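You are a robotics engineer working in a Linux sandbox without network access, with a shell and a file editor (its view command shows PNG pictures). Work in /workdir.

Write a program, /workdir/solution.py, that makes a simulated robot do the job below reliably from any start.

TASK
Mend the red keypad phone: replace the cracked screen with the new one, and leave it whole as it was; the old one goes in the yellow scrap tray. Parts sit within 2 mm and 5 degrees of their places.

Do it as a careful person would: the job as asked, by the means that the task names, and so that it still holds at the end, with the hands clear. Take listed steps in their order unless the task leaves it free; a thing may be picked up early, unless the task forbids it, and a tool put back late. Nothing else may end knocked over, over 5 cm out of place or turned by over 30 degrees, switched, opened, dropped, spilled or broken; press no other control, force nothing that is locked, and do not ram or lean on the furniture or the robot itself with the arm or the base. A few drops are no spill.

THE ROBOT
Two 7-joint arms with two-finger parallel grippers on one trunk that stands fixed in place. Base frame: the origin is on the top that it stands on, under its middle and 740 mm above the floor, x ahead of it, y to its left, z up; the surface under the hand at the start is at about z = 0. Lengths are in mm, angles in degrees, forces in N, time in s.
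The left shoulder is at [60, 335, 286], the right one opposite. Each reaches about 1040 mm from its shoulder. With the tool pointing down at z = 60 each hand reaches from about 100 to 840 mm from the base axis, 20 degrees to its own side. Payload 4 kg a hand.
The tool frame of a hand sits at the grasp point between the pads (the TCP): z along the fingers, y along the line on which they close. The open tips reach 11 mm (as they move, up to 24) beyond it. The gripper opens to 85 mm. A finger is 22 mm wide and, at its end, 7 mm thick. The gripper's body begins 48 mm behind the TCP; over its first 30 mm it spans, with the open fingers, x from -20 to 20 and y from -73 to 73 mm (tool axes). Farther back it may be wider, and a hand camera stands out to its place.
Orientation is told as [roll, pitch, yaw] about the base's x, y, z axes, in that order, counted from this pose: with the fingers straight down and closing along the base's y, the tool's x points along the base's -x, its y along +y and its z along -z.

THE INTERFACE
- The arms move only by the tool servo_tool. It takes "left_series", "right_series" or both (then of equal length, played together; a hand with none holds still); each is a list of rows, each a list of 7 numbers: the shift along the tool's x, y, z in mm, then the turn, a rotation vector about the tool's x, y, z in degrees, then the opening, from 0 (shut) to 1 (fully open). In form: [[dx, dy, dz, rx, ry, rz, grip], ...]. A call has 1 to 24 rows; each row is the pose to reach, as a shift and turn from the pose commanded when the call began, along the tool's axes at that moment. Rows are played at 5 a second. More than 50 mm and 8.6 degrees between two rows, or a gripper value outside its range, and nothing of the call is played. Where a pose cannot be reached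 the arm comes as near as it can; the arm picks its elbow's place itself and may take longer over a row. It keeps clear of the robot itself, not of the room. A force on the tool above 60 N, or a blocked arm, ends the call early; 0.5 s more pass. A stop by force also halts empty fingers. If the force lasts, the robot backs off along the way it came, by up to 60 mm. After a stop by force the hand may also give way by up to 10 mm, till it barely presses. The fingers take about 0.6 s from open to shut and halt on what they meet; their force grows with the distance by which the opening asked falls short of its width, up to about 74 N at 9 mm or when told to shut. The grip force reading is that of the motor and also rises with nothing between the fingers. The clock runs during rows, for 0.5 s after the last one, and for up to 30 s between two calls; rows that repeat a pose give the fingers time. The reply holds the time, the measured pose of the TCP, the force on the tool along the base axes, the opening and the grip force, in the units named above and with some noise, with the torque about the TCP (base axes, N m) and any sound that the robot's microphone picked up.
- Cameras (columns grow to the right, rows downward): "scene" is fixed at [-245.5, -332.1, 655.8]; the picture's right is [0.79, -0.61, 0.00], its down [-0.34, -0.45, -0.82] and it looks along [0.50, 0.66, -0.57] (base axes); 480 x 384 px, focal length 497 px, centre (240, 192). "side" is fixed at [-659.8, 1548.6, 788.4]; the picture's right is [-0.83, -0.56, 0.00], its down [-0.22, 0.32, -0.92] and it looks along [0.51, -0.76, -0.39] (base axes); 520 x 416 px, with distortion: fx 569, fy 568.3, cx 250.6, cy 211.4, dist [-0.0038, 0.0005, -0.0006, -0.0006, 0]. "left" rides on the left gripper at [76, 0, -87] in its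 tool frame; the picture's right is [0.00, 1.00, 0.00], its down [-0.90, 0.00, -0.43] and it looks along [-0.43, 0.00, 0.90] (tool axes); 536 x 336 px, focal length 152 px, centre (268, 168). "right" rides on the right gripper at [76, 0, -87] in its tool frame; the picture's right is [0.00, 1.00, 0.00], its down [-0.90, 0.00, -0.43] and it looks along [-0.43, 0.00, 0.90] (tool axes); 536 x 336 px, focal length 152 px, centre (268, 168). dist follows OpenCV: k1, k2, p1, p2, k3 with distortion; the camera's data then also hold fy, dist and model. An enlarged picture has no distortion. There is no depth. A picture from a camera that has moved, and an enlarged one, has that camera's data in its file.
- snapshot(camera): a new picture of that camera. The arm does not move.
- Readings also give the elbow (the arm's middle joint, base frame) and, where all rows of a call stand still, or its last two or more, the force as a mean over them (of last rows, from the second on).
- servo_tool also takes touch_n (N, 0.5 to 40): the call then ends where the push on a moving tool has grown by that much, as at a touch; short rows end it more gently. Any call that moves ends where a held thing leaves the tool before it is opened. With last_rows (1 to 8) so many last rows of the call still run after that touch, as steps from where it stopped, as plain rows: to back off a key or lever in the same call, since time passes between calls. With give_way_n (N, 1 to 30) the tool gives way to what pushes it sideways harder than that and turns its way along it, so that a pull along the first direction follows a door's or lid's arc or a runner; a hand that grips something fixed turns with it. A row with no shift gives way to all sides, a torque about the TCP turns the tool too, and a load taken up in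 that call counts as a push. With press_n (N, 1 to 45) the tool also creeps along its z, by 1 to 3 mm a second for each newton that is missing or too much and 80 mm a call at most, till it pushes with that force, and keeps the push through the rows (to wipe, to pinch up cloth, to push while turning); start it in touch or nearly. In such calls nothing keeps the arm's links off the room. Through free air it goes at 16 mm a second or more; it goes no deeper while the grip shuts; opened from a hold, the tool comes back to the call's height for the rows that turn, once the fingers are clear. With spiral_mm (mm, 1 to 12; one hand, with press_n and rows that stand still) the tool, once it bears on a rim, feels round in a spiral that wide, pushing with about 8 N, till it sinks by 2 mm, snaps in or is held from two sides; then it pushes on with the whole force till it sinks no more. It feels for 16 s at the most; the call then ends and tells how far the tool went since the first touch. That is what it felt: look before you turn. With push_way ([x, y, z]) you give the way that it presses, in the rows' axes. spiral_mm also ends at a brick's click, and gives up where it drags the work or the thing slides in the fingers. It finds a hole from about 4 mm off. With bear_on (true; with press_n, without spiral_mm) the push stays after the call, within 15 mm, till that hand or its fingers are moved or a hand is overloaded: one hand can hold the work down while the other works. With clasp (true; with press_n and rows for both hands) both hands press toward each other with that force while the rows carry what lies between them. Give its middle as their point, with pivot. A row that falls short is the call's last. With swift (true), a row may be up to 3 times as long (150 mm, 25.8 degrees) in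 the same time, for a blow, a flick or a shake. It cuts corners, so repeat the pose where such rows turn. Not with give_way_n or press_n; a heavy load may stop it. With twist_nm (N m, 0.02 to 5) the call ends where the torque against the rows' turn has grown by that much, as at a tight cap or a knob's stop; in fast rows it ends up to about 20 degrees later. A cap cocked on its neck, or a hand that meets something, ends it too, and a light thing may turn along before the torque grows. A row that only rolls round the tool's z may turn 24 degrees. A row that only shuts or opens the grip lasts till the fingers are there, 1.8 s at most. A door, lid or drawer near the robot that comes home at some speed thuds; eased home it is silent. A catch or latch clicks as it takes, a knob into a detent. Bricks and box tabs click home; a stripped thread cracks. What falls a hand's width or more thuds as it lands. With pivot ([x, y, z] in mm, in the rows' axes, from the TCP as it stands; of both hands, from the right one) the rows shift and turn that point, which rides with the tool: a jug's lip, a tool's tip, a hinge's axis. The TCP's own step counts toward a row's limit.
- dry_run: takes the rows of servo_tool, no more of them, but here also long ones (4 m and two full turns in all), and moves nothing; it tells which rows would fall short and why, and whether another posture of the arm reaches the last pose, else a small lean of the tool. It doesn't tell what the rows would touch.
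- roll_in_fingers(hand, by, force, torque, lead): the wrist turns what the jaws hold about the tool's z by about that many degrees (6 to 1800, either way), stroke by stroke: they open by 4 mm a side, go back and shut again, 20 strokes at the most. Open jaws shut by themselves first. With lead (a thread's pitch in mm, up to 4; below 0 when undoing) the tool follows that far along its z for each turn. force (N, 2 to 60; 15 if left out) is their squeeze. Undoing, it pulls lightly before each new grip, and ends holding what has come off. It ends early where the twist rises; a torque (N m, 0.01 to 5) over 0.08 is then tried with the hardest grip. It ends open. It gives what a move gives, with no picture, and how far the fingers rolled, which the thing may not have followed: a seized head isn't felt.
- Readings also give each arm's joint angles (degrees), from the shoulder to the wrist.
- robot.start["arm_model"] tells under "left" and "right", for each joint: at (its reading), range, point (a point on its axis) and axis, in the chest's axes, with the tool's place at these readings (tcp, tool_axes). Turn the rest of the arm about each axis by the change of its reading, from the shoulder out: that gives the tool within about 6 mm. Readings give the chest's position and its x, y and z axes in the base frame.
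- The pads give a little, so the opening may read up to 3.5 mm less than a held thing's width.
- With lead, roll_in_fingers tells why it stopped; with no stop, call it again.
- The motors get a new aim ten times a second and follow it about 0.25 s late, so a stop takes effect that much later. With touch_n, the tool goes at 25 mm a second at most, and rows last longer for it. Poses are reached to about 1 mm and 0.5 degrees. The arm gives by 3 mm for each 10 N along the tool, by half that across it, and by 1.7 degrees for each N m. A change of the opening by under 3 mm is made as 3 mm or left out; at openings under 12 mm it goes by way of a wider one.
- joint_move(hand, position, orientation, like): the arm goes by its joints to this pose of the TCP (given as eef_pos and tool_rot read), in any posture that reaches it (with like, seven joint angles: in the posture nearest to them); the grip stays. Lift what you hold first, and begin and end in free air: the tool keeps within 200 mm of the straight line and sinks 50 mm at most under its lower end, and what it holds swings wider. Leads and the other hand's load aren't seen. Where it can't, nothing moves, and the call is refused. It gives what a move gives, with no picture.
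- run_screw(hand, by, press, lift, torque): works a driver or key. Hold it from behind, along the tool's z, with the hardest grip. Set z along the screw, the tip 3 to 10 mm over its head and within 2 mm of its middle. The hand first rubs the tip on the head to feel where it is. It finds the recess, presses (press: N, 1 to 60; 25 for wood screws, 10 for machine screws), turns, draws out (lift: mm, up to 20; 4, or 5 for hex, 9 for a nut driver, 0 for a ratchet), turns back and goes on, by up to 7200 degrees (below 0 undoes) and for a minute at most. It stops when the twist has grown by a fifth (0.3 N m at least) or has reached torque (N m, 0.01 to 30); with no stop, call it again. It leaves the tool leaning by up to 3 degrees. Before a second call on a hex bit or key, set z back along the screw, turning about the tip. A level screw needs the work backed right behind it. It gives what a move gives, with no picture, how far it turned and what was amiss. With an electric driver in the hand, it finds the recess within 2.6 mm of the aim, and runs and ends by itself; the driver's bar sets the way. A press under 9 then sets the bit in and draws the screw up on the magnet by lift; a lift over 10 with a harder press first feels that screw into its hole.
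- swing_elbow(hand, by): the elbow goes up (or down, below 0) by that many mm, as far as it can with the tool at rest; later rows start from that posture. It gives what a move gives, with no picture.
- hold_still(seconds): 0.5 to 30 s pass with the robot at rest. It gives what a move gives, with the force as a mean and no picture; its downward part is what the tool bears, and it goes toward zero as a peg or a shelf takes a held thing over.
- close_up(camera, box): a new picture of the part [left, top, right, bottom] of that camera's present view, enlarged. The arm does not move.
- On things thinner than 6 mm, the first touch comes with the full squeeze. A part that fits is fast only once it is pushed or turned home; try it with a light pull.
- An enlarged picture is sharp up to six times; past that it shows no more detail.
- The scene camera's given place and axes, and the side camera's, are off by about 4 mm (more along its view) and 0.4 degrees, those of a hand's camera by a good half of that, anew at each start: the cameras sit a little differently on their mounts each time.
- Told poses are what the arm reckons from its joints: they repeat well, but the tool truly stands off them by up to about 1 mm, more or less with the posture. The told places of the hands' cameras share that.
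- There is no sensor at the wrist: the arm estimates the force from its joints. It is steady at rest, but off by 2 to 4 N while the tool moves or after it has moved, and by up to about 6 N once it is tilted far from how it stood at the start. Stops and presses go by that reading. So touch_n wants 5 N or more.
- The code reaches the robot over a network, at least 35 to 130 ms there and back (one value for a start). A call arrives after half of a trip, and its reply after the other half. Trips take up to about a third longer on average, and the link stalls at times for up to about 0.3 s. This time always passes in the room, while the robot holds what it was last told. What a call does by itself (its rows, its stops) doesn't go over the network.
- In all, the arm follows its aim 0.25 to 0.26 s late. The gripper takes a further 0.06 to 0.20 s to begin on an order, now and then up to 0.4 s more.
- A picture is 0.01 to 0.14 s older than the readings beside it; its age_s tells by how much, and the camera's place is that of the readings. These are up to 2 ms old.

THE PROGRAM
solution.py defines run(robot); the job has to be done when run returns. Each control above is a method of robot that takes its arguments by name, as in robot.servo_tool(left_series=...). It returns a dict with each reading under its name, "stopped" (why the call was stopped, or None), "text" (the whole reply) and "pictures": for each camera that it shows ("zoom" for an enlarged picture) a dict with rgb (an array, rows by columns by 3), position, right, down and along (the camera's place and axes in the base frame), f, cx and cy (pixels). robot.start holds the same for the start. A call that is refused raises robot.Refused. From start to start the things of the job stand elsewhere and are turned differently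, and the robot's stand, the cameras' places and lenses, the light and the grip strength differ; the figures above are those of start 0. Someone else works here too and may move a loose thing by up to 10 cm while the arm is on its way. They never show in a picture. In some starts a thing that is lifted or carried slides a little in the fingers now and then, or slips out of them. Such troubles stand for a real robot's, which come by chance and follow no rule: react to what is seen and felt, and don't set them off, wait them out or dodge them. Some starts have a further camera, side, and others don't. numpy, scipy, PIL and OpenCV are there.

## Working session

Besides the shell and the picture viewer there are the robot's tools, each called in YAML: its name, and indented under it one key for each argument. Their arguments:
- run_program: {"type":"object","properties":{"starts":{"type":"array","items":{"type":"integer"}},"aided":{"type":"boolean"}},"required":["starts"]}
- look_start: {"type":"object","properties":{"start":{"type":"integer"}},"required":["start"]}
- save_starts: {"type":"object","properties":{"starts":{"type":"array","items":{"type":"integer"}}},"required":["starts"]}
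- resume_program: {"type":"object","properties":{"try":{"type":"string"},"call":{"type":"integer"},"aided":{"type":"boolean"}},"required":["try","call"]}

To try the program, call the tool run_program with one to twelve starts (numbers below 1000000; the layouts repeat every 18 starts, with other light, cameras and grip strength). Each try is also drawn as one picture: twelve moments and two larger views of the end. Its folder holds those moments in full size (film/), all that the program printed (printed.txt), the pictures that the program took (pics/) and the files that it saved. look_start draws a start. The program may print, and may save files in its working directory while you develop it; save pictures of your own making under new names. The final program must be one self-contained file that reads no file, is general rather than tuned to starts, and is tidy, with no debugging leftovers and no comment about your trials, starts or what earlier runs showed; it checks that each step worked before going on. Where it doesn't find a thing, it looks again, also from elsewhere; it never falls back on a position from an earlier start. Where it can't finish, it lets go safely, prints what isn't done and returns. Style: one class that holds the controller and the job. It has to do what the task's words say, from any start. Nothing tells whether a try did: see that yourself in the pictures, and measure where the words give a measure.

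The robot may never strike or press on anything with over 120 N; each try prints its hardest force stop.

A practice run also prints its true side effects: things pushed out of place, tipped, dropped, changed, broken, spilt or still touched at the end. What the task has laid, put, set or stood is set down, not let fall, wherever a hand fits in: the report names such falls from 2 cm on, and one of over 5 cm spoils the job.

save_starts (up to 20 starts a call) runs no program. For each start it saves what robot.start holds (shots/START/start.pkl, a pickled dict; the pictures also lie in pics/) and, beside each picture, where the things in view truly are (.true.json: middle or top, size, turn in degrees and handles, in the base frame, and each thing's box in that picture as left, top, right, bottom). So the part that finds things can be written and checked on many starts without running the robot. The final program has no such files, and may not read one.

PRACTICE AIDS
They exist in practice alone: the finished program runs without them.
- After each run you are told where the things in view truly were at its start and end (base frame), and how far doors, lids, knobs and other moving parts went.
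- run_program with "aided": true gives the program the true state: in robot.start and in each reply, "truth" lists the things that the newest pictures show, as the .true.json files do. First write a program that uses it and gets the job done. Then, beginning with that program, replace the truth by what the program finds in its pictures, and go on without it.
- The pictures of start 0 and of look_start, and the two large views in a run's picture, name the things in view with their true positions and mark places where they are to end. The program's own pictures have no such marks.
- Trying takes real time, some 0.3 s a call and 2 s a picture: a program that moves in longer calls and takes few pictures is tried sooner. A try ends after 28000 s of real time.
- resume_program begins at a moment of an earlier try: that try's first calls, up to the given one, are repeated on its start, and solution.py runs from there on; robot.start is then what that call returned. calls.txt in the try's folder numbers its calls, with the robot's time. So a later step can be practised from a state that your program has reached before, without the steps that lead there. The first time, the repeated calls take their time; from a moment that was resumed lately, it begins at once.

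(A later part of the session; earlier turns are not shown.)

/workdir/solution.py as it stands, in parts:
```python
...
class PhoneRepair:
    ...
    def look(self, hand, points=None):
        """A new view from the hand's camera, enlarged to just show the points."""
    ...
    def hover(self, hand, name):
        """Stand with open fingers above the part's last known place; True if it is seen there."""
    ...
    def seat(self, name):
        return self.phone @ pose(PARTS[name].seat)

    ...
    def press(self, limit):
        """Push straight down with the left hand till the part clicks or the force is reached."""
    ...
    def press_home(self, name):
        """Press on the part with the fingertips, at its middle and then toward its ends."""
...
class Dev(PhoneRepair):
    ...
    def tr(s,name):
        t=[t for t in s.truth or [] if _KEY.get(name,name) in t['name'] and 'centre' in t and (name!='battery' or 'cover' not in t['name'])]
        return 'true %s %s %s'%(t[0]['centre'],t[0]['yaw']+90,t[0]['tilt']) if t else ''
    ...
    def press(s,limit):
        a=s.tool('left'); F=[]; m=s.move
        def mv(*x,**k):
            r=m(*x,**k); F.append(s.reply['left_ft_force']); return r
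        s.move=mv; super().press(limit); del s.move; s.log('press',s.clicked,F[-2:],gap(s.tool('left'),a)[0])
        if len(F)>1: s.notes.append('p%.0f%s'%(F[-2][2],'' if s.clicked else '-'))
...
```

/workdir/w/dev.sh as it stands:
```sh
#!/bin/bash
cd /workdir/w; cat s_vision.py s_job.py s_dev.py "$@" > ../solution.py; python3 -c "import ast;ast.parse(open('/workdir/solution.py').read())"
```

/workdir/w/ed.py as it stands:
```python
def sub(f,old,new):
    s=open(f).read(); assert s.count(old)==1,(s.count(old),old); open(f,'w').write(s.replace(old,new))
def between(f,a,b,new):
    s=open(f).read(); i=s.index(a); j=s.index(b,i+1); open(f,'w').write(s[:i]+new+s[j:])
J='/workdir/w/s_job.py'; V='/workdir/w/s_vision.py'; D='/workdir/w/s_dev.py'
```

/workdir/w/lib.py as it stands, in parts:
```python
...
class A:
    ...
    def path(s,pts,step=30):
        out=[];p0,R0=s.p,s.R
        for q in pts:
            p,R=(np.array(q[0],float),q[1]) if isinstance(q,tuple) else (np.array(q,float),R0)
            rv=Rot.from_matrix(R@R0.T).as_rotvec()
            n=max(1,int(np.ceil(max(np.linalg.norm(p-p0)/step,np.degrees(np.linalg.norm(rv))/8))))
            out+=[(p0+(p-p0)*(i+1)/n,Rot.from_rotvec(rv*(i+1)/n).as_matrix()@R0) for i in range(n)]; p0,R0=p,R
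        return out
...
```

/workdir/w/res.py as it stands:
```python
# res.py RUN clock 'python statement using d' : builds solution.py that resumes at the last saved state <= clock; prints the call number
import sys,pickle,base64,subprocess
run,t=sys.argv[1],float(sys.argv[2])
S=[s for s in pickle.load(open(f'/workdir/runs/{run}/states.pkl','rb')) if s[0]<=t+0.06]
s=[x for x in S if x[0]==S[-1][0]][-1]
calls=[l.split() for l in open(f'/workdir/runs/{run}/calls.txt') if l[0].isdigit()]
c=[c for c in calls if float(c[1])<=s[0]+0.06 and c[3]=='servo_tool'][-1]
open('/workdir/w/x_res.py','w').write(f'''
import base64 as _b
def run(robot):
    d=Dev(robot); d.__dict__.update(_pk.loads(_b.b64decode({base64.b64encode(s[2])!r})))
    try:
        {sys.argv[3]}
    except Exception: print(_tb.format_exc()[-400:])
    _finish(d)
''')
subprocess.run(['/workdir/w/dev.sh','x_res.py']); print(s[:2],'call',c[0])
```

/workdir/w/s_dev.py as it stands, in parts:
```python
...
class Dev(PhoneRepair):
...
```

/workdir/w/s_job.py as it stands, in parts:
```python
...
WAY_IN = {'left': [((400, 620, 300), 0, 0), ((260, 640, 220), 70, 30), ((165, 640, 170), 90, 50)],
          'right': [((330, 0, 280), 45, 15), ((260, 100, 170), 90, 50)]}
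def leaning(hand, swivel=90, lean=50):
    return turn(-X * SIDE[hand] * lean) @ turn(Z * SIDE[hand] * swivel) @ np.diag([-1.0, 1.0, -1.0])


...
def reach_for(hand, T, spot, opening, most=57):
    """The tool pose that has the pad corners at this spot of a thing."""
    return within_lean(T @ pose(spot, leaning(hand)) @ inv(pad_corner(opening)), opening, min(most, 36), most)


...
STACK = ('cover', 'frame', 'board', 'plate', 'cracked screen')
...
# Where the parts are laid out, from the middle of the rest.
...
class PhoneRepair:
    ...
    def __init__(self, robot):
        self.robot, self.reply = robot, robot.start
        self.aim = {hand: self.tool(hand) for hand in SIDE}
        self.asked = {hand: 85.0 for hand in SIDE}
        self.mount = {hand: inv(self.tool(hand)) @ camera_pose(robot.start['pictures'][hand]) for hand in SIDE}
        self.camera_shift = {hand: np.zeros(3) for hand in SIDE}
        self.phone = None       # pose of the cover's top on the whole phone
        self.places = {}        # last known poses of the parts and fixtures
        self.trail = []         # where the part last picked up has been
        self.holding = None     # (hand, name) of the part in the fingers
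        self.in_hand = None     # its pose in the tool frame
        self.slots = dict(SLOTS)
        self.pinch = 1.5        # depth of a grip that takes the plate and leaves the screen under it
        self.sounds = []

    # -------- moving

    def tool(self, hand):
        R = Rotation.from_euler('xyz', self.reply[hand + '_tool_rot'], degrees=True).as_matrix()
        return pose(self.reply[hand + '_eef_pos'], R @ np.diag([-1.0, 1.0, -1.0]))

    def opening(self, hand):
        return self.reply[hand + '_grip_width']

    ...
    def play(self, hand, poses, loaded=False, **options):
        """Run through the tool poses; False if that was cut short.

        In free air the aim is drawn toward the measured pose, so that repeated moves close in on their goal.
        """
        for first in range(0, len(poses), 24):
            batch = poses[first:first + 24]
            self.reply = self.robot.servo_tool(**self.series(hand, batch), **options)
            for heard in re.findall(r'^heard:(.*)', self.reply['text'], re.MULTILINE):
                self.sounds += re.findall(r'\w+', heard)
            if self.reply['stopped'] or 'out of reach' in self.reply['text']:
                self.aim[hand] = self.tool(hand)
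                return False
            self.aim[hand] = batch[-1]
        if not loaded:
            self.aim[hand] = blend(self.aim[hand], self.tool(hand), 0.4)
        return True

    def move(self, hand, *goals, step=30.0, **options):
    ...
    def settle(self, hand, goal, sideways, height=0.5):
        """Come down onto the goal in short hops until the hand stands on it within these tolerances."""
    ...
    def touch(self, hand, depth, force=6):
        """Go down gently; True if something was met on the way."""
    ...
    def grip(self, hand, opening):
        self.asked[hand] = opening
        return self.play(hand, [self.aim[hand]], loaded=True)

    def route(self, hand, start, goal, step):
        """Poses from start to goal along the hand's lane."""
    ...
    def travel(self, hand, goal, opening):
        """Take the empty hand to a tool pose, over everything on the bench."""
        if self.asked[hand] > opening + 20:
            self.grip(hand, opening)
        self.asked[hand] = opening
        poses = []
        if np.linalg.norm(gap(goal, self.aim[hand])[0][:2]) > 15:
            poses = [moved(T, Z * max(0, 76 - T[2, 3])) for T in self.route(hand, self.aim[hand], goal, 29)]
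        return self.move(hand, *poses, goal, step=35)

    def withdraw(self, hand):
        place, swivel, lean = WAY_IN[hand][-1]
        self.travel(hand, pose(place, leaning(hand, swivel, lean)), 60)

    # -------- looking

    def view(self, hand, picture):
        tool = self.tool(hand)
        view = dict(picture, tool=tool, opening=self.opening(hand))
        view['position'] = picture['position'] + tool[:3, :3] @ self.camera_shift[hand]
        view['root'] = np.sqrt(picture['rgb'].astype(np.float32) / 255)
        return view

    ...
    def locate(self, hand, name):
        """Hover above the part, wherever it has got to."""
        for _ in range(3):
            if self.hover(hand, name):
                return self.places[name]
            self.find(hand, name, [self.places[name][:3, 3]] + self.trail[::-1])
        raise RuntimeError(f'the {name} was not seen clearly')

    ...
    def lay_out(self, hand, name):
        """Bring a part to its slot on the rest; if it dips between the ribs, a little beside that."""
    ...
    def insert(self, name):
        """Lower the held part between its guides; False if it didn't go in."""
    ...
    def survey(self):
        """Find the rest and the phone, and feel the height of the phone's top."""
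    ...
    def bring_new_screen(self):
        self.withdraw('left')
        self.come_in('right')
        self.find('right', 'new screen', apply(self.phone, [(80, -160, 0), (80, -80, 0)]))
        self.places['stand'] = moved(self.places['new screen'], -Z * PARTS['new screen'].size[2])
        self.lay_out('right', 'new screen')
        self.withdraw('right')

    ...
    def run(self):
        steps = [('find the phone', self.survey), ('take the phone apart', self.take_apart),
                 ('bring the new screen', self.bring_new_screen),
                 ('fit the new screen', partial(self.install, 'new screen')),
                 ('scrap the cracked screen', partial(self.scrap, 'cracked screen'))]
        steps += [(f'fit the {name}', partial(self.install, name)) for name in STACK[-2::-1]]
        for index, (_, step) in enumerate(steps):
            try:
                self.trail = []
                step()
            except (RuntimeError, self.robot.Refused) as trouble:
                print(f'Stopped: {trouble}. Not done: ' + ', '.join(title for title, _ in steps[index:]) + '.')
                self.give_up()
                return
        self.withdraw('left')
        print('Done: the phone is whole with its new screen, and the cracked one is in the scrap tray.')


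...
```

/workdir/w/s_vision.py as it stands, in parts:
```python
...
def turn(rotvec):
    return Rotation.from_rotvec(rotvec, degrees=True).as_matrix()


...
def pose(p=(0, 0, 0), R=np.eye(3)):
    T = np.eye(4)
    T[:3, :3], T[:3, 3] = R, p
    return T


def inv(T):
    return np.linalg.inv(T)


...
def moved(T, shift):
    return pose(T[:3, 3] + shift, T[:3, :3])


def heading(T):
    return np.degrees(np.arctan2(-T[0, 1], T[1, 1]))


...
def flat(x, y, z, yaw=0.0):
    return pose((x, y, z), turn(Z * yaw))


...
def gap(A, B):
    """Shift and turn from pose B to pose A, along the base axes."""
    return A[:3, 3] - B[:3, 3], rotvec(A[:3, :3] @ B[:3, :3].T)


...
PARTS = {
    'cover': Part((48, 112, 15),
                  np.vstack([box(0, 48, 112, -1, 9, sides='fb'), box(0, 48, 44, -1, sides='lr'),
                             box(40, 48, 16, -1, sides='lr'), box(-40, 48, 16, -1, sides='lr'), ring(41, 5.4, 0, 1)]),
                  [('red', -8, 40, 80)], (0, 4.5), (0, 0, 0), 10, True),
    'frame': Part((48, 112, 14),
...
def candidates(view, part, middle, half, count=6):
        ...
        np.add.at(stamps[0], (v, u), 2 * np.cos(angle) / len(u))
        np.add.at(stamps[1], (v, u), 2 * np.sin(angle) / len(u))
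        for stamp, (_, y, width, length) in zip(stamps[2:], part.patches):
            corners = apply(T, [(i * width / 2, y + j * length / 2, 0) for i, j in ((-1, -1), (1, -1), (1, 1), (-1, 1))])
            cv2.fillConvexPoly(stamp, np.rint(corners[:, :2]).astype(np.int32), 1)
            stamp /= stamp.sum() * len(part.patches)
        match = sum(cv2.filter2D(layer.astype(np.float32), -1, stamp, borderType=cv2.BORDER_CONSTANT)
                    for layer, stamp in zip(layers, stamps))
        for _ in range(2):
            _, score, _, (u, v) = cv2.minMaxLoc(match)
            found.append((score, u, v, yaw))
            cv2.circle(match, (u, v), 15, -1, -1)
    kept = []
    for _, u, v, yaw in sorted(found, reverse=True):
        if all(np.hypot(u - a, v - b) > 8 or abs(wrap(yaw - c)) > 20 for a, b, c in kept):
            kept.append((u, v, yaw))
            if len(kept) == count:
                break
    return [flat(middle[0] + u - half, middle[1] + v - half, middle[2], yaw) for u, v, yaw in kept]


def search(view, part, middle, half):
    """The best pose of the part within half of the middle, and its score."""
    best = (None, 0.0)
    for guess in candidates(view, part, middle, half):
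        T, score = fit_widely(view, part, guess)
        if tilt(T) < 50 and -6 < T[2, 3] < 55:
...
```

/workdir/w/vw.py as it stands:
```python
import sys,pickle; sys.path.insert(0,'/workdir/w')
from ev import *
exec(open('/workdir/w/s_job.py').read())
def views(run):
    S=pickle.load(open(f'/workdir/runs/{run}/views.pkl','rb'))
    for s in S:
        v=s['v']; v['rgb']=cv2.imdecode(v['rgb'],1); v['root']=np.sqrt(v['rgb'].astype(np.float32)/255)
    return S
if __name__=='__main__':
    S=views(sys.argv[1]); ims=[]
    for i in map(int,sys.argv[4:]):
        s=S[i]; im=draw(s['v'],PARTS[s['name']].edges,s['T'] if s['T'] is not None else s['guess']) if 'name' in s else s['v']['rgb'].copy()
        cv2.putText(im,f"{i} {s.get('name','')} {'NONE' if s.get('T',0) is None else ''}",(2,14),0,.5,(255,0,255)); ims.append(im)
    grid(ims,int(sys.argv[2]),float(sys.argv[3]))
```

```bash
cd /workdir; cat > w/p1.py <<'E'
import sys; sys.path.insert(0,'/workdir/w')
from ed import *
between(J,"        poses = []\n        if np.linalg.norm(gap(goal, self.aim[hand])[0][:2]) > 15:","    # -------- looking",'''        for _ in range(2):
            poses = []
            if np.linalg.norm(gap(goal, self.aim[hand])[0][:2]) > 15:
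                poses = [moved(T, Z * max(0, 76 - T[2, 3])) for T in self.route(hand, self.aim[hand], goal, 29)]
            if self.move(hand, *poses, goal, step=35) or 'the other arm' not in self.reply['text']:
                return
            self.move(hand, moved(self.aim[hand], (40, 0, 10)))

    def withdraw(self, hand):
        """Take a hand back to its lookout, out of the other's way."""
        place, swivel, lean = WAY_IN[hand][-1]
        for _ in range(3):
            self.travel(hand, pose(place, leaning(hand, swivel, lean)), 60)
            if np.linalg.norm(self.tool(hand)[:3, 3] - place) < 30:
                return
        raise RuntimeError(f'the {hand} hand could not draw back')

''')
sub(J,"""            if self.reply['stopped'] or 'out of reach' in self.reply['text']:
                self.aim[hand] = self.tool(hand)
""","""            if self.reply['stopped'] or 'out of reach' in self.reply['text']:
                self.aim[hand] = self.tool(hand)
                if 'blocked' in (self.reply['stopped'] or ''):
                    self.blocks += 1
                    if self.blocks == 4:
                        raise RuntimeError(f'the {hand} arm is blocked')
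""")
sub(J,"        self.sounds = []\n\n    # -------- moving","        self.sounds = []        # what was heard during the present step\n        self.blocks = 0         # how often an arm was blocked\n\n    # -------- moving")
sub(J,"FIXTURES = {'rest': (290, 150), 'jig': (86, 172), 'faceplate': (62, 124), 'tray': (100, 120), 'stand': (90, 80)}",
"FIXTURES = {'rest': (290, 150), 'jig': (86, 172), 'faceplate': (62, 124), 'tray': (100, 120),\n            'pedestal': (26, 34), 'mat': (80, 90)}")
sub(J,"        self.places['stand'] = moved(self.places['new screen'], -Z * PARTS['new screen'].size[2])\n",
"""        T = self.locate('right', 'new screen')
        self.places['pedestal'] = flat(*T[:2, 3], PEDESTAL_TOP, heading(T))
        self.places['mat'] = flat(*T[:2, 3], MAT_TOP, heading(T)) @ pose(-5 * X)
""")
sub(J,"REST_TOP, PHONE_TOP, JIG_TOP, FACEPLATE_TOP, TRAY_TOP, TRAY_FLOOR = 11, 32, 6, 25, 25, 4",
"REST_TOP, PHONE_TOP, JIG_TOP, FACEPLATE_TOP = 11, 32, 6, 25\nTRAY_TOP, TRAY_FLOOR, PEDESTAL_TOP, MAT_TOP = 25, 4, 11, 3")
sub(J,"        steps += [(f'fit the {name}', partial(self.install, name)) for name in STACK[-2::-1]]\n",
"        steps += [(f'fit the {name}', partial(self.install, name)) for name in STACK[-2::-1]]\n        steps += [('draw the hand back', partial(self.withdraw, 'left'))]\n")
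sub(J,"        self.withdraw('left')\n        print('Done","        print('Done")
E
python3 w/p1.py; cat > w/x_t.py <<'E'

class Pull(Dev):
    def rise(s,hand,height,step=10.0):
        if step<0.5:
            n=len(s.sounds); f0=s.reply['left_ft_force'][2]; F=[]
            for i in range(30):
                s.move(hand,moved(s.aim[hand],Z*0.6),step=0.3,loaded=True)
                if len(s.sounds)>n: break
                F.append(s.reply['left_ft_force'][2]-f0)
            print(s.holding and s.holding[1],np.round(F[-2:],1),s.sounds[n:],end=' | ')
            height,step=max(2,height-0.6*len(F)),2
        return super().rise(hand,height,step)
def run(robot):
    d=Pull(robot); d.survey()
    for name in STACK[:3]: d.lay_out('left',name)
    T=moved(d.phone,Z*-17); goal=reach_for('left',T,(0,-5,0),48)
    d.travel('left',moved(goal,Z*30),58); d.settle('left',moved(goal,Z*10),0.4); d.touch('left',10); d.grip('left',37); print(d.opening('left'),end=' ')
    d.rise('left',8,0.3); d.move('left',goal,step=2,touch_n=6); d.grip('left',58); d.rise('left',30)
E
w/dev.sh x_t.py
```

```text
(no output)
```

run_program:
  starts: [0,1,2,5,6,7,14,16]
  aided: true

```text
start 0: the program ran to its end; ended at 131 s after 94 calls; force stops 0; side effects: none; picture: runs/040_start0/film.png
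truly, at the start (base frame, mm): new screen middle [214.0, 168.0, 13.0], turned -98.0 degrees; inner frame middle [175.0, 340.0, 24.0], turned -90.0 degrees; red battery cover middle [175.0, 340.0, 24.0], turned -90.0 degrees; yellow scrap tray top [80.0, 155.0, 4.0], turned -90.0 degrees; keypad phone leaflet middle [441.0, 221.0, 133.0], turned -83.0 degrees; screen rest middle [209.0, 169.0, 6.0], turned -98.0 degrees; ribbed rest middle [155.0, 540.0, 6.0], turned -90.0 degrees; yellow scrap tray middle [80.0, 155.0, 13.0], turned -90.0 degrees
truly, at the end (base frame, mm): key mat middle [175.0, 315.0, 20.0], turned -90.0 degrees; new screen middle [214.0, 168.0, 13.0], turned -98.0 degrees; backing plate middle [175.0, 366.0, 22.0], turned -90.0 degrees; red faceplate middle [175.0, 340.0, 20.0], turned -90.0 degrees; keypad board middle [252.0, 556.0, 12.0], turned -90.0 degrees; inner frame middle [118.0, 550.0, 18.0], turned -90.0 degrees; red battery cover middle [51.0, 555.0, 19.0], turned -90.0 degrees; cracked screen middle [175.0, 366.0, 19.0], turned -90.0 degrees; yellow scrap tray top [80.0, 155.0, 4.0], turned -90.0 degrees; screen rest middle [209.0, 169.0, 6.0], turned -98.0 degrees; ribbed rest middle [155.0, 540.0, 6.0], turned -90.0 degrees; yellow scrap tray middle [80.0, 155.0, 13.0], turned -90.0 degrees; keypad phone leaflet middle [441.0, 221.0, 133.0], turned -83.0 degrees
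cover [-4.3 -5.6] ['pop'] | frame [-21.5 -25.3] ['pop'] | board [-6.1 -6.1] ['pop'] | 48.1 None [-20.5 -24.5] ['pop'] |

start 1: the program ran to its end; ended at 158 s after 112 calls; force stops 0; side effects: none; picture: runs/040_start1/film.png
truly, at the start (base frame, mm): new screen middle [310.0, 284.0, 13.0], turned -96.0 degrees; red faceplate middle [175.0, 340.0, 19.0], turned -90.0 degrees; inner frame middle [175.0, 340.0, 24.0], turned -90.0 degrees; red battery cover middle [175.0, 340.0, 24.0], turned -90.0 degrees; yellow scrap tray top [80.0, 155.0, 4.0], turned -90.0 degrees; keypad phone leaflet middle [486.0, 246.0, 133.0], turned -83.0 degrees; screen rest middle [305.0, 284.0, 6.0], turned -96.0 degrees; ribbed rest middle [155.0, 540.0, 6.0], turned -90.0 degrees; yellow scrap tray middle [80.0, 155.0, 13.0], turned -90.0 degrees
truly, at the end (base frame, mm): key mat middle [175.0, 315.0, 19.0], turned -90.0 degrees; new screen middle [310.0, 284.0, 13.0], turned -96.0 degrees; backing plate middle [175.0, 366.0, 21.0], turned -90.0 degrees; red faceplate middle [175.0, 340.0, 19.0], turned -90.0 degrees; keypad board middle [253.0, 556.0, 12.0], turned -90.0 degrees; inner frame middle [119.0, 551.0, 18.0], turned -90.0 degrees; red battery cover middle [53.0, 556.0, 19.0], turned -90.0 degrees; yellow scrap tray top [80.0, 155.0, 4.0], turned -90.0 degrees; screen rest middle [305.0, 284.0, 6.0], turned -96.0 degrees; ribbed rest middle [155.0, 540.0, 6.0], turned -90.0 degrees; yellow scrap tray middle [80.0, 155.0, 13.0], turned -90.0 degrees; keypad phone leaflet middle [486.0, 246.0, 133.0], turned -83.0 degrees
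cover [-4.3 -5.6] ['pop'] | frame [-19.3 -19.8] ['pop'] | board [-3.7 -3.9] ['pop'] | 40.0 None [-7.7 -7.5] [] |

start 2: the program ran to its end; ended at 132 s after 98 calls; force stops 0; side effects: none; picture: runs/040_start2/film.png
truly, at the start (base frame, mm): new screen middle [213.0, 168.0, 13.0], turned -90.0 degrees; inner frame middle [175.0, 340.0, 24.0], turned -90.0 degrees; red battery cover middle [175.0, 340.0, 24.0], turned -90.0 degrees; yellow scrap tray top [80.0, 155.0, 4.0], turned -90.0 degrees; keypad phone leaflet middle [472.0, 265.0, 133.0], turned -95.0 degrees; screen rest middle [208.0, 168.0, 6.0], turned -90.0 degrees; ribbed rest middle [155.0, 540.0, 6.0], turned -90.0 degrees; yellow scrap tray middle [80.0, 155.0, 13.0], turned -90.0 degrees
truly, at the end (base frame, mm): key mat middle [175.0, 315.0, 20.0], turned -90.0 degrees; new screen middle [213.0, 168.0, 13.0], turned -90.0 degrees; backing plate middle [175.0, 367.0, 22.0], turned -90.0 degrees; red faceplate middle [175.0, 340.0, 20.0], turned -90.0 degrees; keypad board middle [251.0, 557.0, 12.0], turned -90.0 degrees; inner frame middle [118.0, 552.0, 18.0], turned -90.0 degrees; red battery cover middle [53.0, 556.0, 19.0], turned -90.0 degrees; yellow scrap tray top [80.0, 155.0, 4.0], turned -90.0 degrees; screen rest middle [208.0, 168.0, 6.0], turned -90.0 degrees; ribbed rest middle [155.0, 540.0, 6.0], turned -90.0 degrees; yellow scrap tray middle [80.0, 155.0, 13.0], turned -90.0 degrees; keypad phone leaflet middle [472.0, 265.0, 133.0], turned -95.0 degrees
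cover [-5.  -9.4] ['pop'] | frame [-25.9 -25.8] ['pop'] | board [-11.5 -11.4] ['pop'] | 48.1 None [-26.3 -30.2] ['pop'] |

start 5: the program ran to its end; ended at 127 s after 87 calls; force stops 0; side effects: none; picture: runs/040_start5/film.png
truly, at the start (base frame, mm): new screen middle [267.0, 202.0, 13.0], turned -111.0 degrees; inner frame middle [175.0, 340.0, 24.0], turned -90.0 degrees; red battery cover middle [175.0, 340.0, 24.0], turned -90.0 degrees; yellow scrap tray top [80.0, 155.0, 4.0], turned -90.0 degrees; keypad phone leaflet middle [461.0, 362.0, 133.0], turned -100.0 degrees; screen rest middle [262.0, 204.0, 6.0], turned -111.0 degrees; ribbed rest middle [155.0, 540.0, 6.0], turned -90.0 degrees; yellow scrap tray middle [80.0, 155.0, 13.0], turned -90.0 degrees
truly, at the end (base frame, mm): key mat middle [175.0, 315.0, 20.0], turned -90.0 degrees; new screen middle [267.0, 202.0, 13.0], turned -111.0 degrees; backing plate middle [175.0, 366.0, 22.0], turned -90.0 degrees; keypad battery middle [118.0, 533.0, 23.0], turned -90.0 degrees; red faceplate middle [175.0, 340.0, 20.0], turned -90.0 degrees; keypad board middle [252.0, 556.0, 12.0], turned -90.0 degrees; inner frame middle [118.0, 552.0, 18.0], turned -90.0 degrees; red battery cover middle [52.0, 558.0, 19.0], turned -90.0 degrees; yellow scrap tray top [80.0, 155.0, 4.0], turned -90.0 degrees; screen rest middle [262.0, 204.0, 6.0], turned -111.0 degrees; ribbed rest middle [155.0, 540.0, 6.0], turned -90.0 degrees; yellow scrap tray middle [80.0, 155.0, 13.0], turned -90.0 degrees; keypad phone leaflet middle [461.0, 362.0, 133.0], turned -100.0 degrees
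cover [-4.3 -5.5] ['pop'] | frame [-11.  -14.9] ['pop'] | board [-4.5 -8.8] ['pop'] | 48.0 None [-19.5 -23.2] ['pop'] |

start 6: the program ran to its end; ended at 131 s after 93 calls; force stops 0; side effects: none; picture: runs/040_start6/film.png
truly, at the start (base frame, mm): new screen middle [254.0, 165.0, 13.0], turned -61.0 degrees; red faceplate middle [175.0, 340.0, 19.0], turned -90.0 degrees; inner frame middle [175.0, 340.0, 24.0], turned -90.0 degrees; red battery cover middle [175.0, 340.0, 24.0], turned -90.0 degrees; yellow scrap tray top [80.0, 155.0, 4.0], turned -90.0 degrees; keypad phone leaflet middle [492.0, 263.0, 133.0], turned -90.0 degrees; screen rest middle [249.0, 163.0, 6.0], turned -61.0 degrees; ribbed rest middle [155.0, 540.0, 6.0], turned -90.0 degrees; yellow scrap tray middle [80.0, 155.0, 13.0], turned -90.0 degrees
truly, at the end (base frame, mm): key mat middle [176.0, 315.0, 20.0], turned -90.0 degrees; new screen middle [254.0, 165.0, 13.0], turned -61.0 degrees; backing plate middle [175.0, 366.0, 22.0], turned -90.0 degrees; red faceplate middle [175.0, 340.0, 20.0], turned -90.0 degrees; keypad board middle [253.0, 556.0, 12.0], turned -90.0 degrees; inner frame middle [119.0, 552.0, 18.0], turned -90.0 degrees; red battery cover middle [52.0, 555.0, 19.0], turned -90.0 degrees; cracked screen middle [175.0, 366.0, 19.0], turned -90.0 degrees; yellow scrap tray top [80.0, 155.0, 4.0], turned -90.0 degrees; screen rest middle [249.0, 163.0, 6.0], turned -61.0 degrees; ribbed rest middle [155.0, 540.0, 6.0], turned -90.0 degrees; yellow scrap tray middle [80.0, 155.0, 13.0], turned -90.0 degrees; keypad phone leaflet middle [492.0, 263.0, 133.0], turned -90.0 degrees
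cover [ -5.4 -10. ] ['pop'] | frame [-14.2 -14.1] ['pop'] | board [ -6.  -10.3] ['pop'] | 48.0 None [-19.  -22.8] ['pop'] |

start 7: the program ran to its end; ended at 129 s after 95 calls; force stops 0; side effects: none; picture: runs/040_start7/film.png
truly, at the start (base frame, mm): new screen middle [282.0, 146.0, 13.0], turned -70.0 degrees; red faceplate middle [175.0, 340.0, 19.0], turned -90.0 degrees; inner frame middle [175.0, 340.0, 24.0], turned -90.0 degrees; red battery cover middle [175.0, 340.0, 24.0], turned -90.0 degrees; yellow scrap tray top [80.0, 155.0, 4.0], turned -90.0 degrees; screen rest middle [277.0, 144.0, 6.0], turned -70.0 degrees; keypad phone leaflet middle [467.0, 283.0, 133.0], turned -86.0 degrees; yellow scrap tray middle [80.0, 155.0, 13.0], turned -90.0 degrees; ribbed rest middle [155.0, 540.0, 6.0], turned -90.0 degrees
truly, at the end (base frame, mm): key mat middle [175.0, 314.0, 20.0], turned -90.0 degrees; new screen middle [282.0, 146.0, 13.0], turned -70.0 degrees; backing plate middle [175.0, 365.0, 22.0], turned -90.0 degrees; red faceplate middle [175.0, 340.0, 20.0], turned -90.0 degrees; keypad board middle [251.0, 556.0, 12.0], turned -90.0 degrees; inner frame middle [117.0, 551.0, 18.0], turned -90.0 degrees; red battery cover middle [50.0, 555.0, 19.0], turned -90.0 degrees; cracked screen middle [175.0, 365.0, 19.0], turned -90.0 degrees; yellow scrap tray top [80.0, 155.0, 4.0], turned -90.0 degrees; ribbed rest middle [155.0, 540.0, 6.0], turned -90.0 degrees; yellow scrap tray middle [80.0, 155.0, 13.0], turned -90.0 degrees; screen rest middle [277.0, 144.0, 6.0], turned -70.0 degrees; keypad phone leaflet middle [467.0, 283.0, 133.0], turned -86.0 degrees
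cover [-4.2 -5.7] ['pop'] | frame [-14.8 -14.9] ['pop'] | board [-4.9 -9.4] ['pop'] | 39.4 None [-32.9 -32.5] ['pop'] |

start 14: the program crashed; ended at 202 s after 100 calls; force stops 0; side effects: none; picture: runs/040_start14/film.png
truly, at the start (base frame, mm): new screen middle [256.0, 141.0, 13.0], turned -83.0 degrees; red faceplate middle [175.0, 340.0, 19.0], turned -90.0 degrees; inner frame middle [175.0, 340.0, 24.0], turned -90.0 degrees; red battery cover middle [175.0, 340.0, 24.0], turned -90.0 degrees; yellow scrap tray top [80.0, 155.0, 4.0], turned -90.0 degrees; keypad phone leaflet middle [448.0, 399.0, 133.0], turned -82.0 degrees; screen rest middle [251.0, 140.0, 6.0], turned -83.0 degrees; ribbed rest middle [155.0, 540.0, 6.0], turned -90.0 degrees
truly, at the end (base frame, mm): new screen middle [256.0, 141.0, 13.0], turned -83.0 degrees; red faceplate middle [119.0, 553.0, 16.0], turned -90.0 degrees; inner frame middle [119.0, 553.0, 21.0], turned -90.0 degrees; red battery cover middle [52.0, 557.0, 19.0], turned -90.0 degrees; yellow scrap tray top [80.0, 155.0, 4.0], turned -90.0 degrees; ribbed rest middle [155.0, 540.0, 6.0], turned -90.0 degrees; yellow scrap tray middle [80.0, 155.0, 13.0], turned -90.0 degrees; screen rest middle [251.0, 140.0, 6.0], turned -83.0 degrees; keypad phone leaflet middle [448.0, 399.0, 133.0], turned -82.0 degrees
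cover [-7.9 -7.8] ['pop'] | frame [-22.8 -23.1] ['pop'] | Traceback (most recent call last):
  File "<frozen runpy>", line 203, in _run_module_as_main
  File "<frozen runpy>", line 88, in _run_code
  File "solution.py", line 1211, in run
    for name in STACK[:3]: d.lay_out('left',name)
                           ~~~~~~~~~^^^^^^^^^^^^^
  File "solution.py", line 1176, in g
    try: r=getattr(PhoneRepair,m)(s,*a,**k)
           ~~~~~~~~~~~~~~~~~~~~~~^^^^^^^^^^
  File "solution.py", line 862, in lay_out
    self.pick(hand, name)
    ~~~~~~~~~^^^^^^^^^^^^
  File "solution.py", line 1176, in g
    try: r=getattr(PhoneRepair,m)(s,*a,**k)
           ~~~~~~~~~~~~~~~~~~~~~~^^^^^^^^^^
  File "solution.py", line 789, in pick
    self.trail = [self.locate(hand, name)[:3, 3]]
                  ~~~~~~~~~~~^^^^^^^^^^^^
  File "solution.py", line 680, in locate
    self.find(hand, name, [self.places[name][:3, 3]] + self.trail[::-1])
    ~~~~~~~~~^^^^^^^^^^^^^^^^^^^^^^^^^^^^^^^^^^^^^^^^^^^^^^^^^^^^^^^^^^^
  File "solution.py", line 1176, in g
    try: r=getattr(PhoneRepair,m)(s,*a,**k)
           ~~~~~~~~~~~~~~~~~~~~~~^^^^^^^^^^
  File "solution.py", line 657, in find
    raise RuntimeError(f'the {name} was not found')
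RuntimeError: the board was not found

start 16: the program ran to its end; ended at 132 s after 99 calls; force stops 0; side effects: none; picture: runs/040_start16/film.png
truly, at the start (base frame, mm): new screen middle [232.0, 142.0, 13.0], turned -96.0 degrees; red faceplate middle [175.0, 340.0, 19.0], turned -90.0 degrees; inner frame middle [175.0, 340.0, 24.0], turned -90.0 degrees; red battery cover middle [175.0, 340.0, 24.0], turned -90.0 degrees; yellow scrap tray top [80.0, 155.0, 4.0], turned -90.0 degrees; keypad phone leaflet middle [469.0, 279.0, 133.0], turned -97.0 degrees; screen rest middle [227.0, 143.0, 6.0], turned -96.0 degrees; yellow scrap tray middle [80.0, 155.0, 13.0], turned -90.0 degrees; ribbed rest middle [155.0, 540.0, 6.0], turned -90.0 degrees
truly, at the end (base frame, mm): key mat middle [175.0, 315.0, 20.0], turned -90.0 degrees; new screen middle [232.0, 142.0, 13.0], turned -96.0 degrees; backing plate middle [175.0, 366.0, 22.0], turned -90.0 degrees; keypad battery middle [118.0, 533.0, 23.0], turned -90.0 degrees; red faceplate middle [175.0, 340.0, 20.0], turned -90.0 degrees; keypad board middle [251.0, 558.0, 12.0], turned -90.0 degrees; inner frame middle [117.0, 553.0, 18.0], turned -90.0 degrees; red battery cover middle [51.0, 556.0, 19.0], turned -90.0 degrees; cracked screen middle [175.0, 366.0, 19.0], turned -90.0 degrees; yellow scrap tray top [80.0, 155.0, 4.0], turned -90.0 degrees; ribbed rest middle [155.0, 540.0, 6.0], turned -90.0 degrees; screen rest middle [227.0, 143.0, 6.0], turned -96.0 degrees; yellow scrap tray middle [80.0, 155.0, 13.0], turned -90.0 degrees; keypad phone leaflet middle [469.0, 279.0, 133.0], turned -97.0 degrees
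cover [ -7.3 -11.7] ['pop'] | frame [-15.  -18.7] ['pop'] | board [-13.9 -14.6] ['pop'] | 48.0 None [-26.1 -29.7] ['pop'] |
```

```bash
cd /workdir; grep -n "take_off frame" runs/038_start{2,14,0}/log.txt; cat > w/x_t.py <<'E'

def trial(d,cases):
    d.hover('left','frame'); seat=d.seat('frame')
    for y,depth,step,way in cases:
        goal=reach_for('left',seat,(0,y,-depth),48); d.asked['left']=57; way=np.array(way,float)
        d.move('left',moved(goal,Z*12))
        d.settle('left',moved(goal,Z*3),0.3,0.3); d.touch('left',3); g=d.tool('left'); d.grip('left',37); d.sounds=[]; F=[d.reply['left_ft_force']]
        if step: d.move('left',moved(d.aim['left'],way*14),step=step)
        else:
            for i in range(25):
                d.move('left',moved(d.aim['left'],way*0.7),loaded=True)
                if d.sounds: break
                F.append(d.reply['left_ft_force'])
            d.rise('left',3)
        s1=d.sounds; d.sounds=[]; d.look('left'); fp=[t['centre'] for t in d.truth if 'faceplate' in t['name'] or 'board' in t['name']]; fr=d.tr('frame')
        d.settle('left',moved(g,Z*7),0.25); d.touch('left',10); d.press(42); s2=d.sounds; d.sounds=[]
        d.grip('left',57); d.rise('left',14)
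        if len(s1)>len(s2): d.press_home('frame')
        if len(s1)>len(s2)+len(d.sounds): s2=s2+d.sounds; d.sounds=[]; d.press_home('frame')
        print(y,depth,step,way,np.subtract(F[-1],F[0]),len(F),s1,fp,fr,s2,d.sounds,d.notes); d.notes=[]
E
python3 w/res.py 038_start2 $(grep "take_off frame" runs/038_start2/log.txt | awk '{print $1}') "trial(d,[(-5,9.5,0,Z),(-5,9.5,5,Z),(-5,9.5,15,Z),(-5,9.5,15,Z),(-24,9.5,0,Z),(24,9.5,0,Z),(-5,9.5,0,(0.5,0,1)),(-5,9.5,0,(0,0.5,1)),(-5,9.5,0,(0,-0.5,1))])"; cat w/x_t.py >> solution.py; python3 w/vw.py 038_start2 2 1.0 10 11 13 14
```

```text
runs/038_start2/log.txt:47:  67.2   > take_off frame board
runs/038_start14/log.txt:46:  70.5   > take_off frame board
runs/038_start0/log.txt:46:  69.8   > take_off frame board
(67.2, ('pick', 'left', 'frame')) call 53
```

View /workdir/w/a.png

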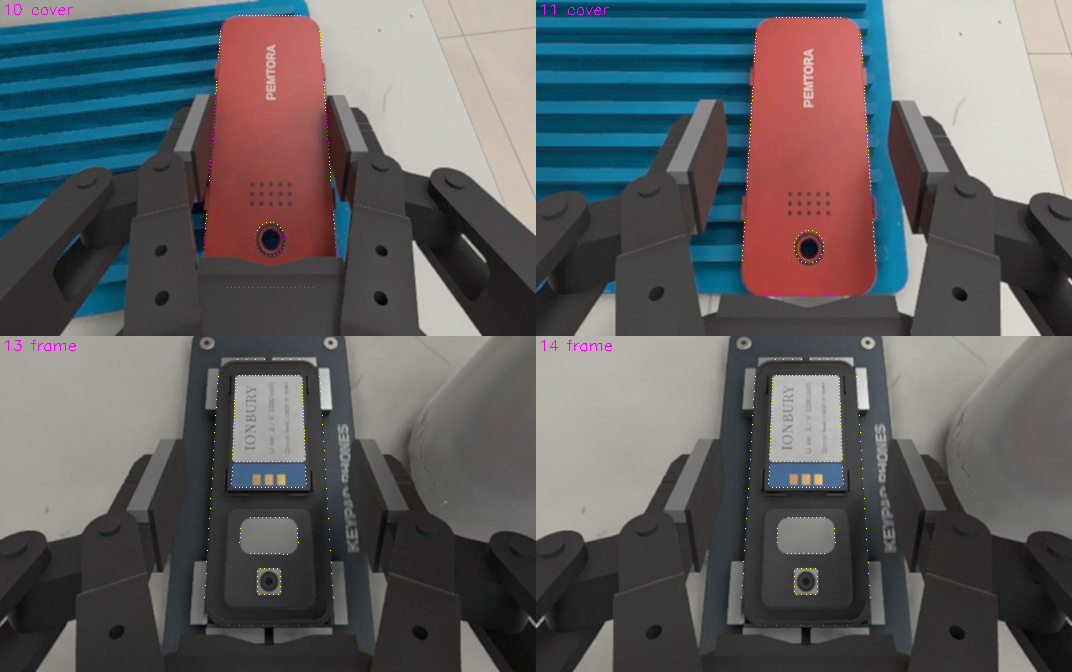

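resume_program:
  try: "038_start2"
  call: 53
  aided: true

```text
start 2: the program ran to its end; ended at 361 s after 327 calls; force stops 0; side effects: none; picture: runs/041_start2/film.png
truly, at the start (base frame, mm): new screen middle [213.0, 168.0, 13.0], turned -90.0 degrees; inner frame middle [175.0, 340.0, 24.0], turned -90.0 degrees; red battery cover middle [175.0, 340.0, 24.0], turned -90.0 degrees; yellow scrap tray top [80.0, 155.0, 4.0], turned -90.0 degrees; keypad phone leaflet middle [472.0, 265.0, 133.0], turned -95.0 degrees; screen rest middle [208.0, 168.0, 6.0], turned -90.0 degrees; ribbed rest middle [155.0, 540.0, 6.0], turned -90.0 degrees; yellow scrap tray middle [80.0, 155.0, 13.0], turned -90.0 degrees
truly, at the end (base frame, mm): new screen middle [213.0, 168.0, 13.0], turned -90.0 degrees; keypad battery middle [176.0, 321.0, 28.0], turned -89.0 degrees; inner frame middle [175.0, 340.0, 24.0], turned -89.0 degrees; red battery cover middle [52.0, 557.0, 19.0], turned -90.0 degrees; yellow scrap tray top [80.0, 155.0, 4.0], turned -90.0 degrees; screen rest middle [208.0, 168.0, 6.0], turned -90.0 degrees; ribbed rest middle [155.0, 540.0, 6.0], turned -90.0 degrees; yellow scrap tray middle [80.0, 155.0, 13.0], turned -90.0 degrees; keypad phone leaflet middle [472.0, 265.0, 133.0], turned -95.0 degrees
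-5 9.5 0 [0. 0. 1.] [  0.    2.3 -24.2] 11 ['pop'] [] true [175.0, 340.0, 34.0] 0.0 0 ['snap'] [] ['p40']
-5 9.5 5 [0. 0. 1.] [0. 0. 0.] 1 ['pop'] [] true [175.0, 340.0, 37.0] 0.0 0 ['snap'] [] ['p37']
-5 9.5 15 [0. 0. 1.] [0. 0. 0.] 1 ['pop'] [] true [175.0, 340.0, 38.0] 0.0 0 ['snap'] [] ['p40']
-5 9.5 15 [0. 0. 1.] [0. 0. 0.] 1 ['pop'] [] true [175.0, 340.0, 37.0] 0.0 0 ['snap'] [] ['p40']
-24 9.5 0 [0. 0. 1.] [ 0.5 -2.4 -3. ] 26 [] [] true [175.0, 340.0, 24.0] 0.0 0 [] [] ['!reach', '!reach', 'p44-']
24 9.5 0 [0. 0. 1.] [  0.6   2.  -18. ] 8 ['pop', 'pop'] [[175.0, 340.0, 20.0]] true [175.0, 340.0, 32.0] 0.0 1 ['snap'] ['snap'] ['p21', 'p42']
-5 9.5 0 [0.5 0.  1. ] [ -6.7  -3.3 -20.3] 11 ['pop'] [[175.0, 340.0, 19.0]] true [179.0, 341.0, 34.0] 1.0 1 ['snap'] [] ['p44']
-5 9.5 0 [0.  0.5 1. ] [  2.7  -9.3 -25.6] 12 ['pop'] [] true [175.0, 343.0, 34.0] 1.0 0 ['snap'] [] ['p22']
-5 9.5 0 [ 0.  -0.5  1. ] [  0.8   3.9 -20.4] 12 ['pop'] [] true [174.0, 335.0, 35.0] 1.0 1 ['snap'] [] ['p43']
361.1
```

```bash
cd /workdir; cat > w/x_t.py <<'E'

def trial(d,cases):
    d.hover('left','frame'); seat=d.seat('frame')
    for y,depth,mode in cases:
        goal=reach_for('left',seat,(0,y,-depth),48); d.asked['left']=57
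        d.move('left',moved(goal,Z*(depth+3)))
        d.settle('left',moved(goal,Z*3),0.3,0.3); d.touch('left',3); g=d.tool('left'); d.grip('left',37); d.sounds=[]
        W=lambda:np.r_[d.reply['left_ft_force'],np.array(d.reply['left_wrist_torque'])*1000+np.cross(gap(d.tool('left'),moved(seat,-Z*14))[0],d.reply['left_ft_force'])]
        F=[W()]; f=0
        if mode=='pull':
            for f in np.arange(8,44,1.5):
                d.play('left',[d.aim['left']]*6,loaded=True,press_n=float(f),push_way=d.aim['left'][2,:3].tolist()); d.aim['left']=d.tool('left')
                if d.sounds: break
                F.append(W())
        else:
            piv=seat@pose((-24*mode,y,-14)); a=d.aim['left']
            for f in np.arange(1,14,0.5):
                d.move('left',piv@pose(R=turn(-Y*mode*f))@inv(piv)@a,loaded=True)
                if d.sounds: break
                F.append(W())
        s1=d.sounds; d.sounds=[]; d.move('left',moved(g,Z*7),step=3); d.look('left'); fp=[t['centre'][2] for t in d.truth if 'faceplate' in t['name']]
        d.settle('left',moved(g,Z*7),0.25); d.touch('left',10); d.press(42); s2=d.sounds; d.sounds=[]
        d.grip('left',57); d.rise('left',depth+4)
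        for k in range(2):
            if len(s1)>len(s2): d.press_home('frame'); s2=s2+d.sounds; d.sounds=[]
        print(y,depth,mode,'f',f,np.round(F[-1]-F[0]).astype(int),len(s1),fp,len(s2),*d.notes); d.notes=[]
def run(robot):
    d=Dev(robot); d.survey(); d.lay_out('left','cover')
    trial(d,[(-5,9.5,'pull'),(-13,9.5,'pull'),(10,9.5,'pull'),(24,7,'pull'),(40,6,'pull'),(0,9.5,1),(0,9.5,-1),
      (-5,16,'pull'),(-13,16,'pull'),(10,16,'pull'),(38,12,'pull'),(0,16,1),(0,16,-1)])
E
w/dev.sh x_t.py
```

```text
(no output)
```

run_program:
  starts: [7,16,14]
  aided: true

```text
start 7: the program ran to its end; ended at 722 s after 674 calls; force stops 1, the hardest at 60 N; side effects: none; picture: runs/042_start7/film.png
truly, at the start (base frame, mm): new screen middle [282.0, 146.0, 13.0], turned -70.0 degrees; red faceplate middle [175.0, 340.0, 19.0], turned -90.0 degrees; inner frame middle [175.0, 340.0, 24.0], turned -90.0 degrees; red battery cover middle [175.0, 340.0, 24.0], turned -90.0 degrees; yellow scrap tray top [80.0, 155.0, 4.0], turned -90.0 degrees; screen rest middle [277.0, 144.0, 6.0], turned -70.0 degrees; keypad phone leaflet middle [467.0, 283.0, 133.0], turned -86.0 degrees; yellow scrap tray middle [80.0, 155.0, 13.0], turned -90.0 degrees; ribbed rest middle [155.0, 540.0, 6.0], turned -90.0 degrees
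truly, at the end (base frame, mm): new screen middle [282.0, 146.0, 13.0], turned -70.0 degrees; keypad battery middle [175.0, 321.0, 28.0], turned -90.0 degrees; red faceplate middle [175.0, 340.0, 19.0], turned -90.0 degrees; inner frame middle [175.0, 340.0, 24.0], turned -90.0 degrees; red battery cover middle [50.0, 555.0, 19.0], turned -89.0 degrees; yellow scrap tray top [80.0, 155.0, 4.0], turned -90.0 degrees; ribbed rest middle [155.0, 540.0, 6.0], turned -90.0 degrees; yellow scrap tray middle [80.0, 155.0, 13.0], turned -90.0 degrees; screen rest middle [277.0, 144.0, 6.0], turned -70.0 degrees; keypad phone leaflet middle [467.0, 283.0, 133.0], turned -86.0 degrees
-5 9.5 pull f 15.5 [  0   2 -16   1 -18  20] 1 [19.0] 1 p28
-13 9.5 pull f 42.5 [   2    1   -2  324  840 -515] 0 [19.0] 0 !reach !reach !reach !reach !reach !reach !reach !reach !reach !reach !reach !reach !reach !reach !reach !reach !reach p45-
10 9.5 pull f 14.0 [  -1    2  -14 -250   56  -24] 1 [19.0] 1 p26
24 7 pull f 8.0 [0 0 0 0 0 0] 1 [19.0] 0 !the held thing left th p49- p51- p42- p44- p56- p54- p42- p44- !the force on the tool  p4-
40 6 pull f 42.5 [   1    2   -4 -310 1289 -330] 0 [19.0] 1 !reach !reach !reach !reach !reach !reach !reach !reach !reach !reach !reach !reach !the arm was blocked (a p37
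0 9.5 1 f 8.0 [   6    2   -2  307 1517  -44] 1 [19.0] 1 p50- p26
0 9.5 -1 f 6.0 [   -8    -1     0   134 -1307   -94] 1 [19.0] 1 p29
-5 16 pull f 8.0 [0 0 0 0 0 0] 1 [19.0] 1 p30
-13 16 pull f 42.5 [  -1    4   -1 -615  553  177] 0 [19.0] 0 !reach !reach !reach !reach !reach !reach !reach !reach !reach !reach !reach !reach !reach !reach !reach !reach p44-
10 16 pull f 12.5 [   0    2  -14 -279   14   11] 1 [19.0] 1 p30
38 12 pull f 14.0 [  -1    1  -16 -746  215   18] 1 [25.0] 1 p46- p27
0 16 1 f 2.0 [   3   -1   -1 -121  850 -141] 1 [19.0] 1 p30
0 16 -1 f 2.0 [  -5    0    0   -9 -740  -32] 1 [19.0] 1 p28

start 16: the program ran to its end; ended at 717 s after 597 calls; force stops 0; side effects: none; picture: runs/042_start16/film.png
truly, at the start (base frame, mm): new screen middle [232.0, 142.0, 13.0], turned -96.0 degrees; red faceplate middle [175.0, 340.0, 19.0], turned -90.0 degrees; inner frame middle [175.0, 340.0, 24.0], turned -90.0 degrees; red battery cover middle [175.0, 340.0, 24.0], turned -90.0 degrees; yellow scrap tray top [80.0, 155.0, 4.0], turned -90.0 degrees; keypad phone leaflet middle [469.0, 279.0, 133.0], turned -97.0 degrees; screen rest middle [227.0, 143.0, 6.0], turned -96.0 degrees; yellow scrap tray middle [80.0, 155.0, 13.0], turned -90.0 degrees; ribbed rest middle [155.0, 540.0, 6.0], turned -90.0 degrees
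truly, at the end (base frame, mm): new screen middle [232.0, 142.0, 13.0], turned -96.0 degrees; keypad battery middle [175.0, 321.0, 28.0], turned -90.0 degrees; red faceplate middle [175.0, 340.0, 19.0], turned -90.0 degrees; inner frame middle [175.0, 340.0, 24.0], turned -90.0 degrees; red battery cover middle [51.0, 556.0, 19.0], turned -90.0 degrees; yellow scrap tray top [80.0, 155.0, 4.0], turned -90.0 degrees; ribbed rest middle [155.0, 540.0, 6.0], turned -90.0 degrees; screen rest middle [227.0, 143.0, 6.0], turned -96.0 degrees; yellow scrap tray middle [80.0, 155.0, 13.0], turned -90.0 degrees; keypad phone leaflet middle [469.0, 279.0, 133.0], turned -97.0 degrees
-5 9.5 pull f 21.5 [ -2   3 -21  -1  -6  20] 1 [19.0] 1 p29
-13 9.5 pull f 42.5 [   2    1    0 -356  248 -367] 0 [19.0] 0 !reach !reach !reach !reach !reach !reach !reach !reach !reach !reach !reach !reach p43-
10 9.5 pull f 17.0 [  -2    2  -14 -219  -27   34] 1 [19.0] 1 p33
24 7 pull f 42.5 [   1   -3   -7 -482   85 -355] 0 [19.0] 0 !the held thing left th !reach !reach !reach !reach !reach !reach !reach !reach p43-
40 6 pull f 42.5 [  -1   -1   -3  163 -711  -93] 0 [19.0] 0 !the held thing left th !reach !reach !reach !reach !reach !reach !reach !reach p44-
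0 9.5 1 f 13.5 [  -6    2   -4 -463  -45 -524] 0 [19.0] 0 !the held thing left th !the held thing left th p43-
0 9.5 -1 f 13.5 [   4    0   -2 -136    6  124] 0 [19.0] 0 !the held thing left th p45-
-5 16 pull f 24.5 [  0   3 -21 -93 306 -19] 1 [19.0] 1 p24
-13 16 pull f 42.5 [   4    0   -1 -386  674 -598] 0 [19.0] 0 !reach !reach !reach !reach !reach !reach !reach !reach !reach !reach !reach !reach !reach p42-
10 16 pull f 14.0 [ -1   2 -11 -39  77 -54] 1 [19.0] 1 p27
38 12 pull f 18.5 [   2   -1  -16 -707  133  -80] 1 [27.0] 1 p42- p27
0 16 1 f 2.0 [  3  -2   0 124 584 -35] 1 [19.0] 1 p29
0 16 -1 f 2.0 [  -4   -1    0  -11 -784   90] 1 [19.0] 1 p32

start 14: the program ran to its end; ended at 668 s after 559 calls; force stops 0; side effects: none; picture: runs/042_start14/film.png
truly, at the start (base frame, mm): new screen middle [256.0, 141.0, 13.0], turned -83.0 degrees; red faceplate middle [175.0, 340.0, 19.0], turned -90.0 degrees; inner frame middle [175.0, 340.0, 24.0], turned -90.0 degrees; red battery cover middle [175.0, 340.0, 24.0], turned -90.0 degrees; yellow scrap tray top [80.0, 155.0, 4.0], turned -90.0 degrees; keypad phone leaflet middle [448.0, 399.0, 133.0], turned -82.0 degrees; screen rest middle [251.0, 140.0, 6.0], turned -83.0 degrees; ribbed rest middle [155.0, 540.0, 6.0], turned -90.0 degrees
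truly, at the end (base frame, mm): new screen middle [256.0, 141.0, 13.0], turned -83.0 degrees; keypad battery middle [176.0, 321.0, 28.0], turned -89.0 degrees; red faceplate middle [175.0, 340.0, 19.0], turned -90.0 degrees; inner frame middle [175.0, 340.0, 24.0], turned -89.0 degrees; red battery cover middle [53.0, 557.0, 19.0], turned -90.0 degrees; yellow scrap tray top [80.0, 155.0, 4.0], turned -90.0 degrees; ribbed rest middle [155.0, 540.0, 6.0], turned -90.0 degrees; yellow scrap tray middle [80.0, 155.0, 13.0], turned -90.0 degrees; screen rest middle [251.0, 140.0, 6.0], turned -83.0 degrees; keypad phone leaflet middle [494.0, 416.0, 133.0], turned -92.0 degrees
-5 9.5 pull f 23.0 [  0   2 -20  36  13  20] 1 [24.0] 1 p23
-13 9.5 pull f 23.0 [  2   3 -24 281  64 -33] 1 [26.0] 1 p20
10 9.5 pull f 23.0 [   0    2  -21 -271  -29   54] 1 [26.0] 1 p20
24 7 pull f 42.5 [ -1  -1   0 341 303 -27] 0 [19.0] 0 !the held thing left th !the arm was blocked (a !reach !reach !reach !reach !reach !reach !reach !reach !reach p43-
40 6 pull f 42.5 [  -2   -2   -4   50 -198   60] 0 [19.0] 0 !reach !reach !reach !reach !reach !reach !reach !reach p42-
0 9.5 1 f 13.5 [  -5    2   -2 -105   72 -579] 0 [19.0] 0 !the held thing left th p44-
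0 9.5 -1 f 4.5 [   -8    -2    -3   219 -1711   -11] 1 [19.0] 1 p34
-5 16 pull f 26.0 [   0    3  -23 -128   12   40] 1 [19.0] 1 p38
-13 16 pull f 24.5 [  -2    2  -22   26 -125    4] 1 [25.0] 1 !reach p22
10 16 pull f 18.5 [   2    2  -18 -170   11    5] 1 [26.0] 1 p25
38 12 pull f 17.0 [   0    2  -14 -528  -58   10] 1 [26.0] 1 p44- p26
0 16 1 f 3.5 [   8    0   -1 -134 1484  -51] 1 [19.0] 1 p34
0 16 -1 f 3.0 [   -7    -2     0   114 -1126   -18] 1 [19.0] 1 p37
```

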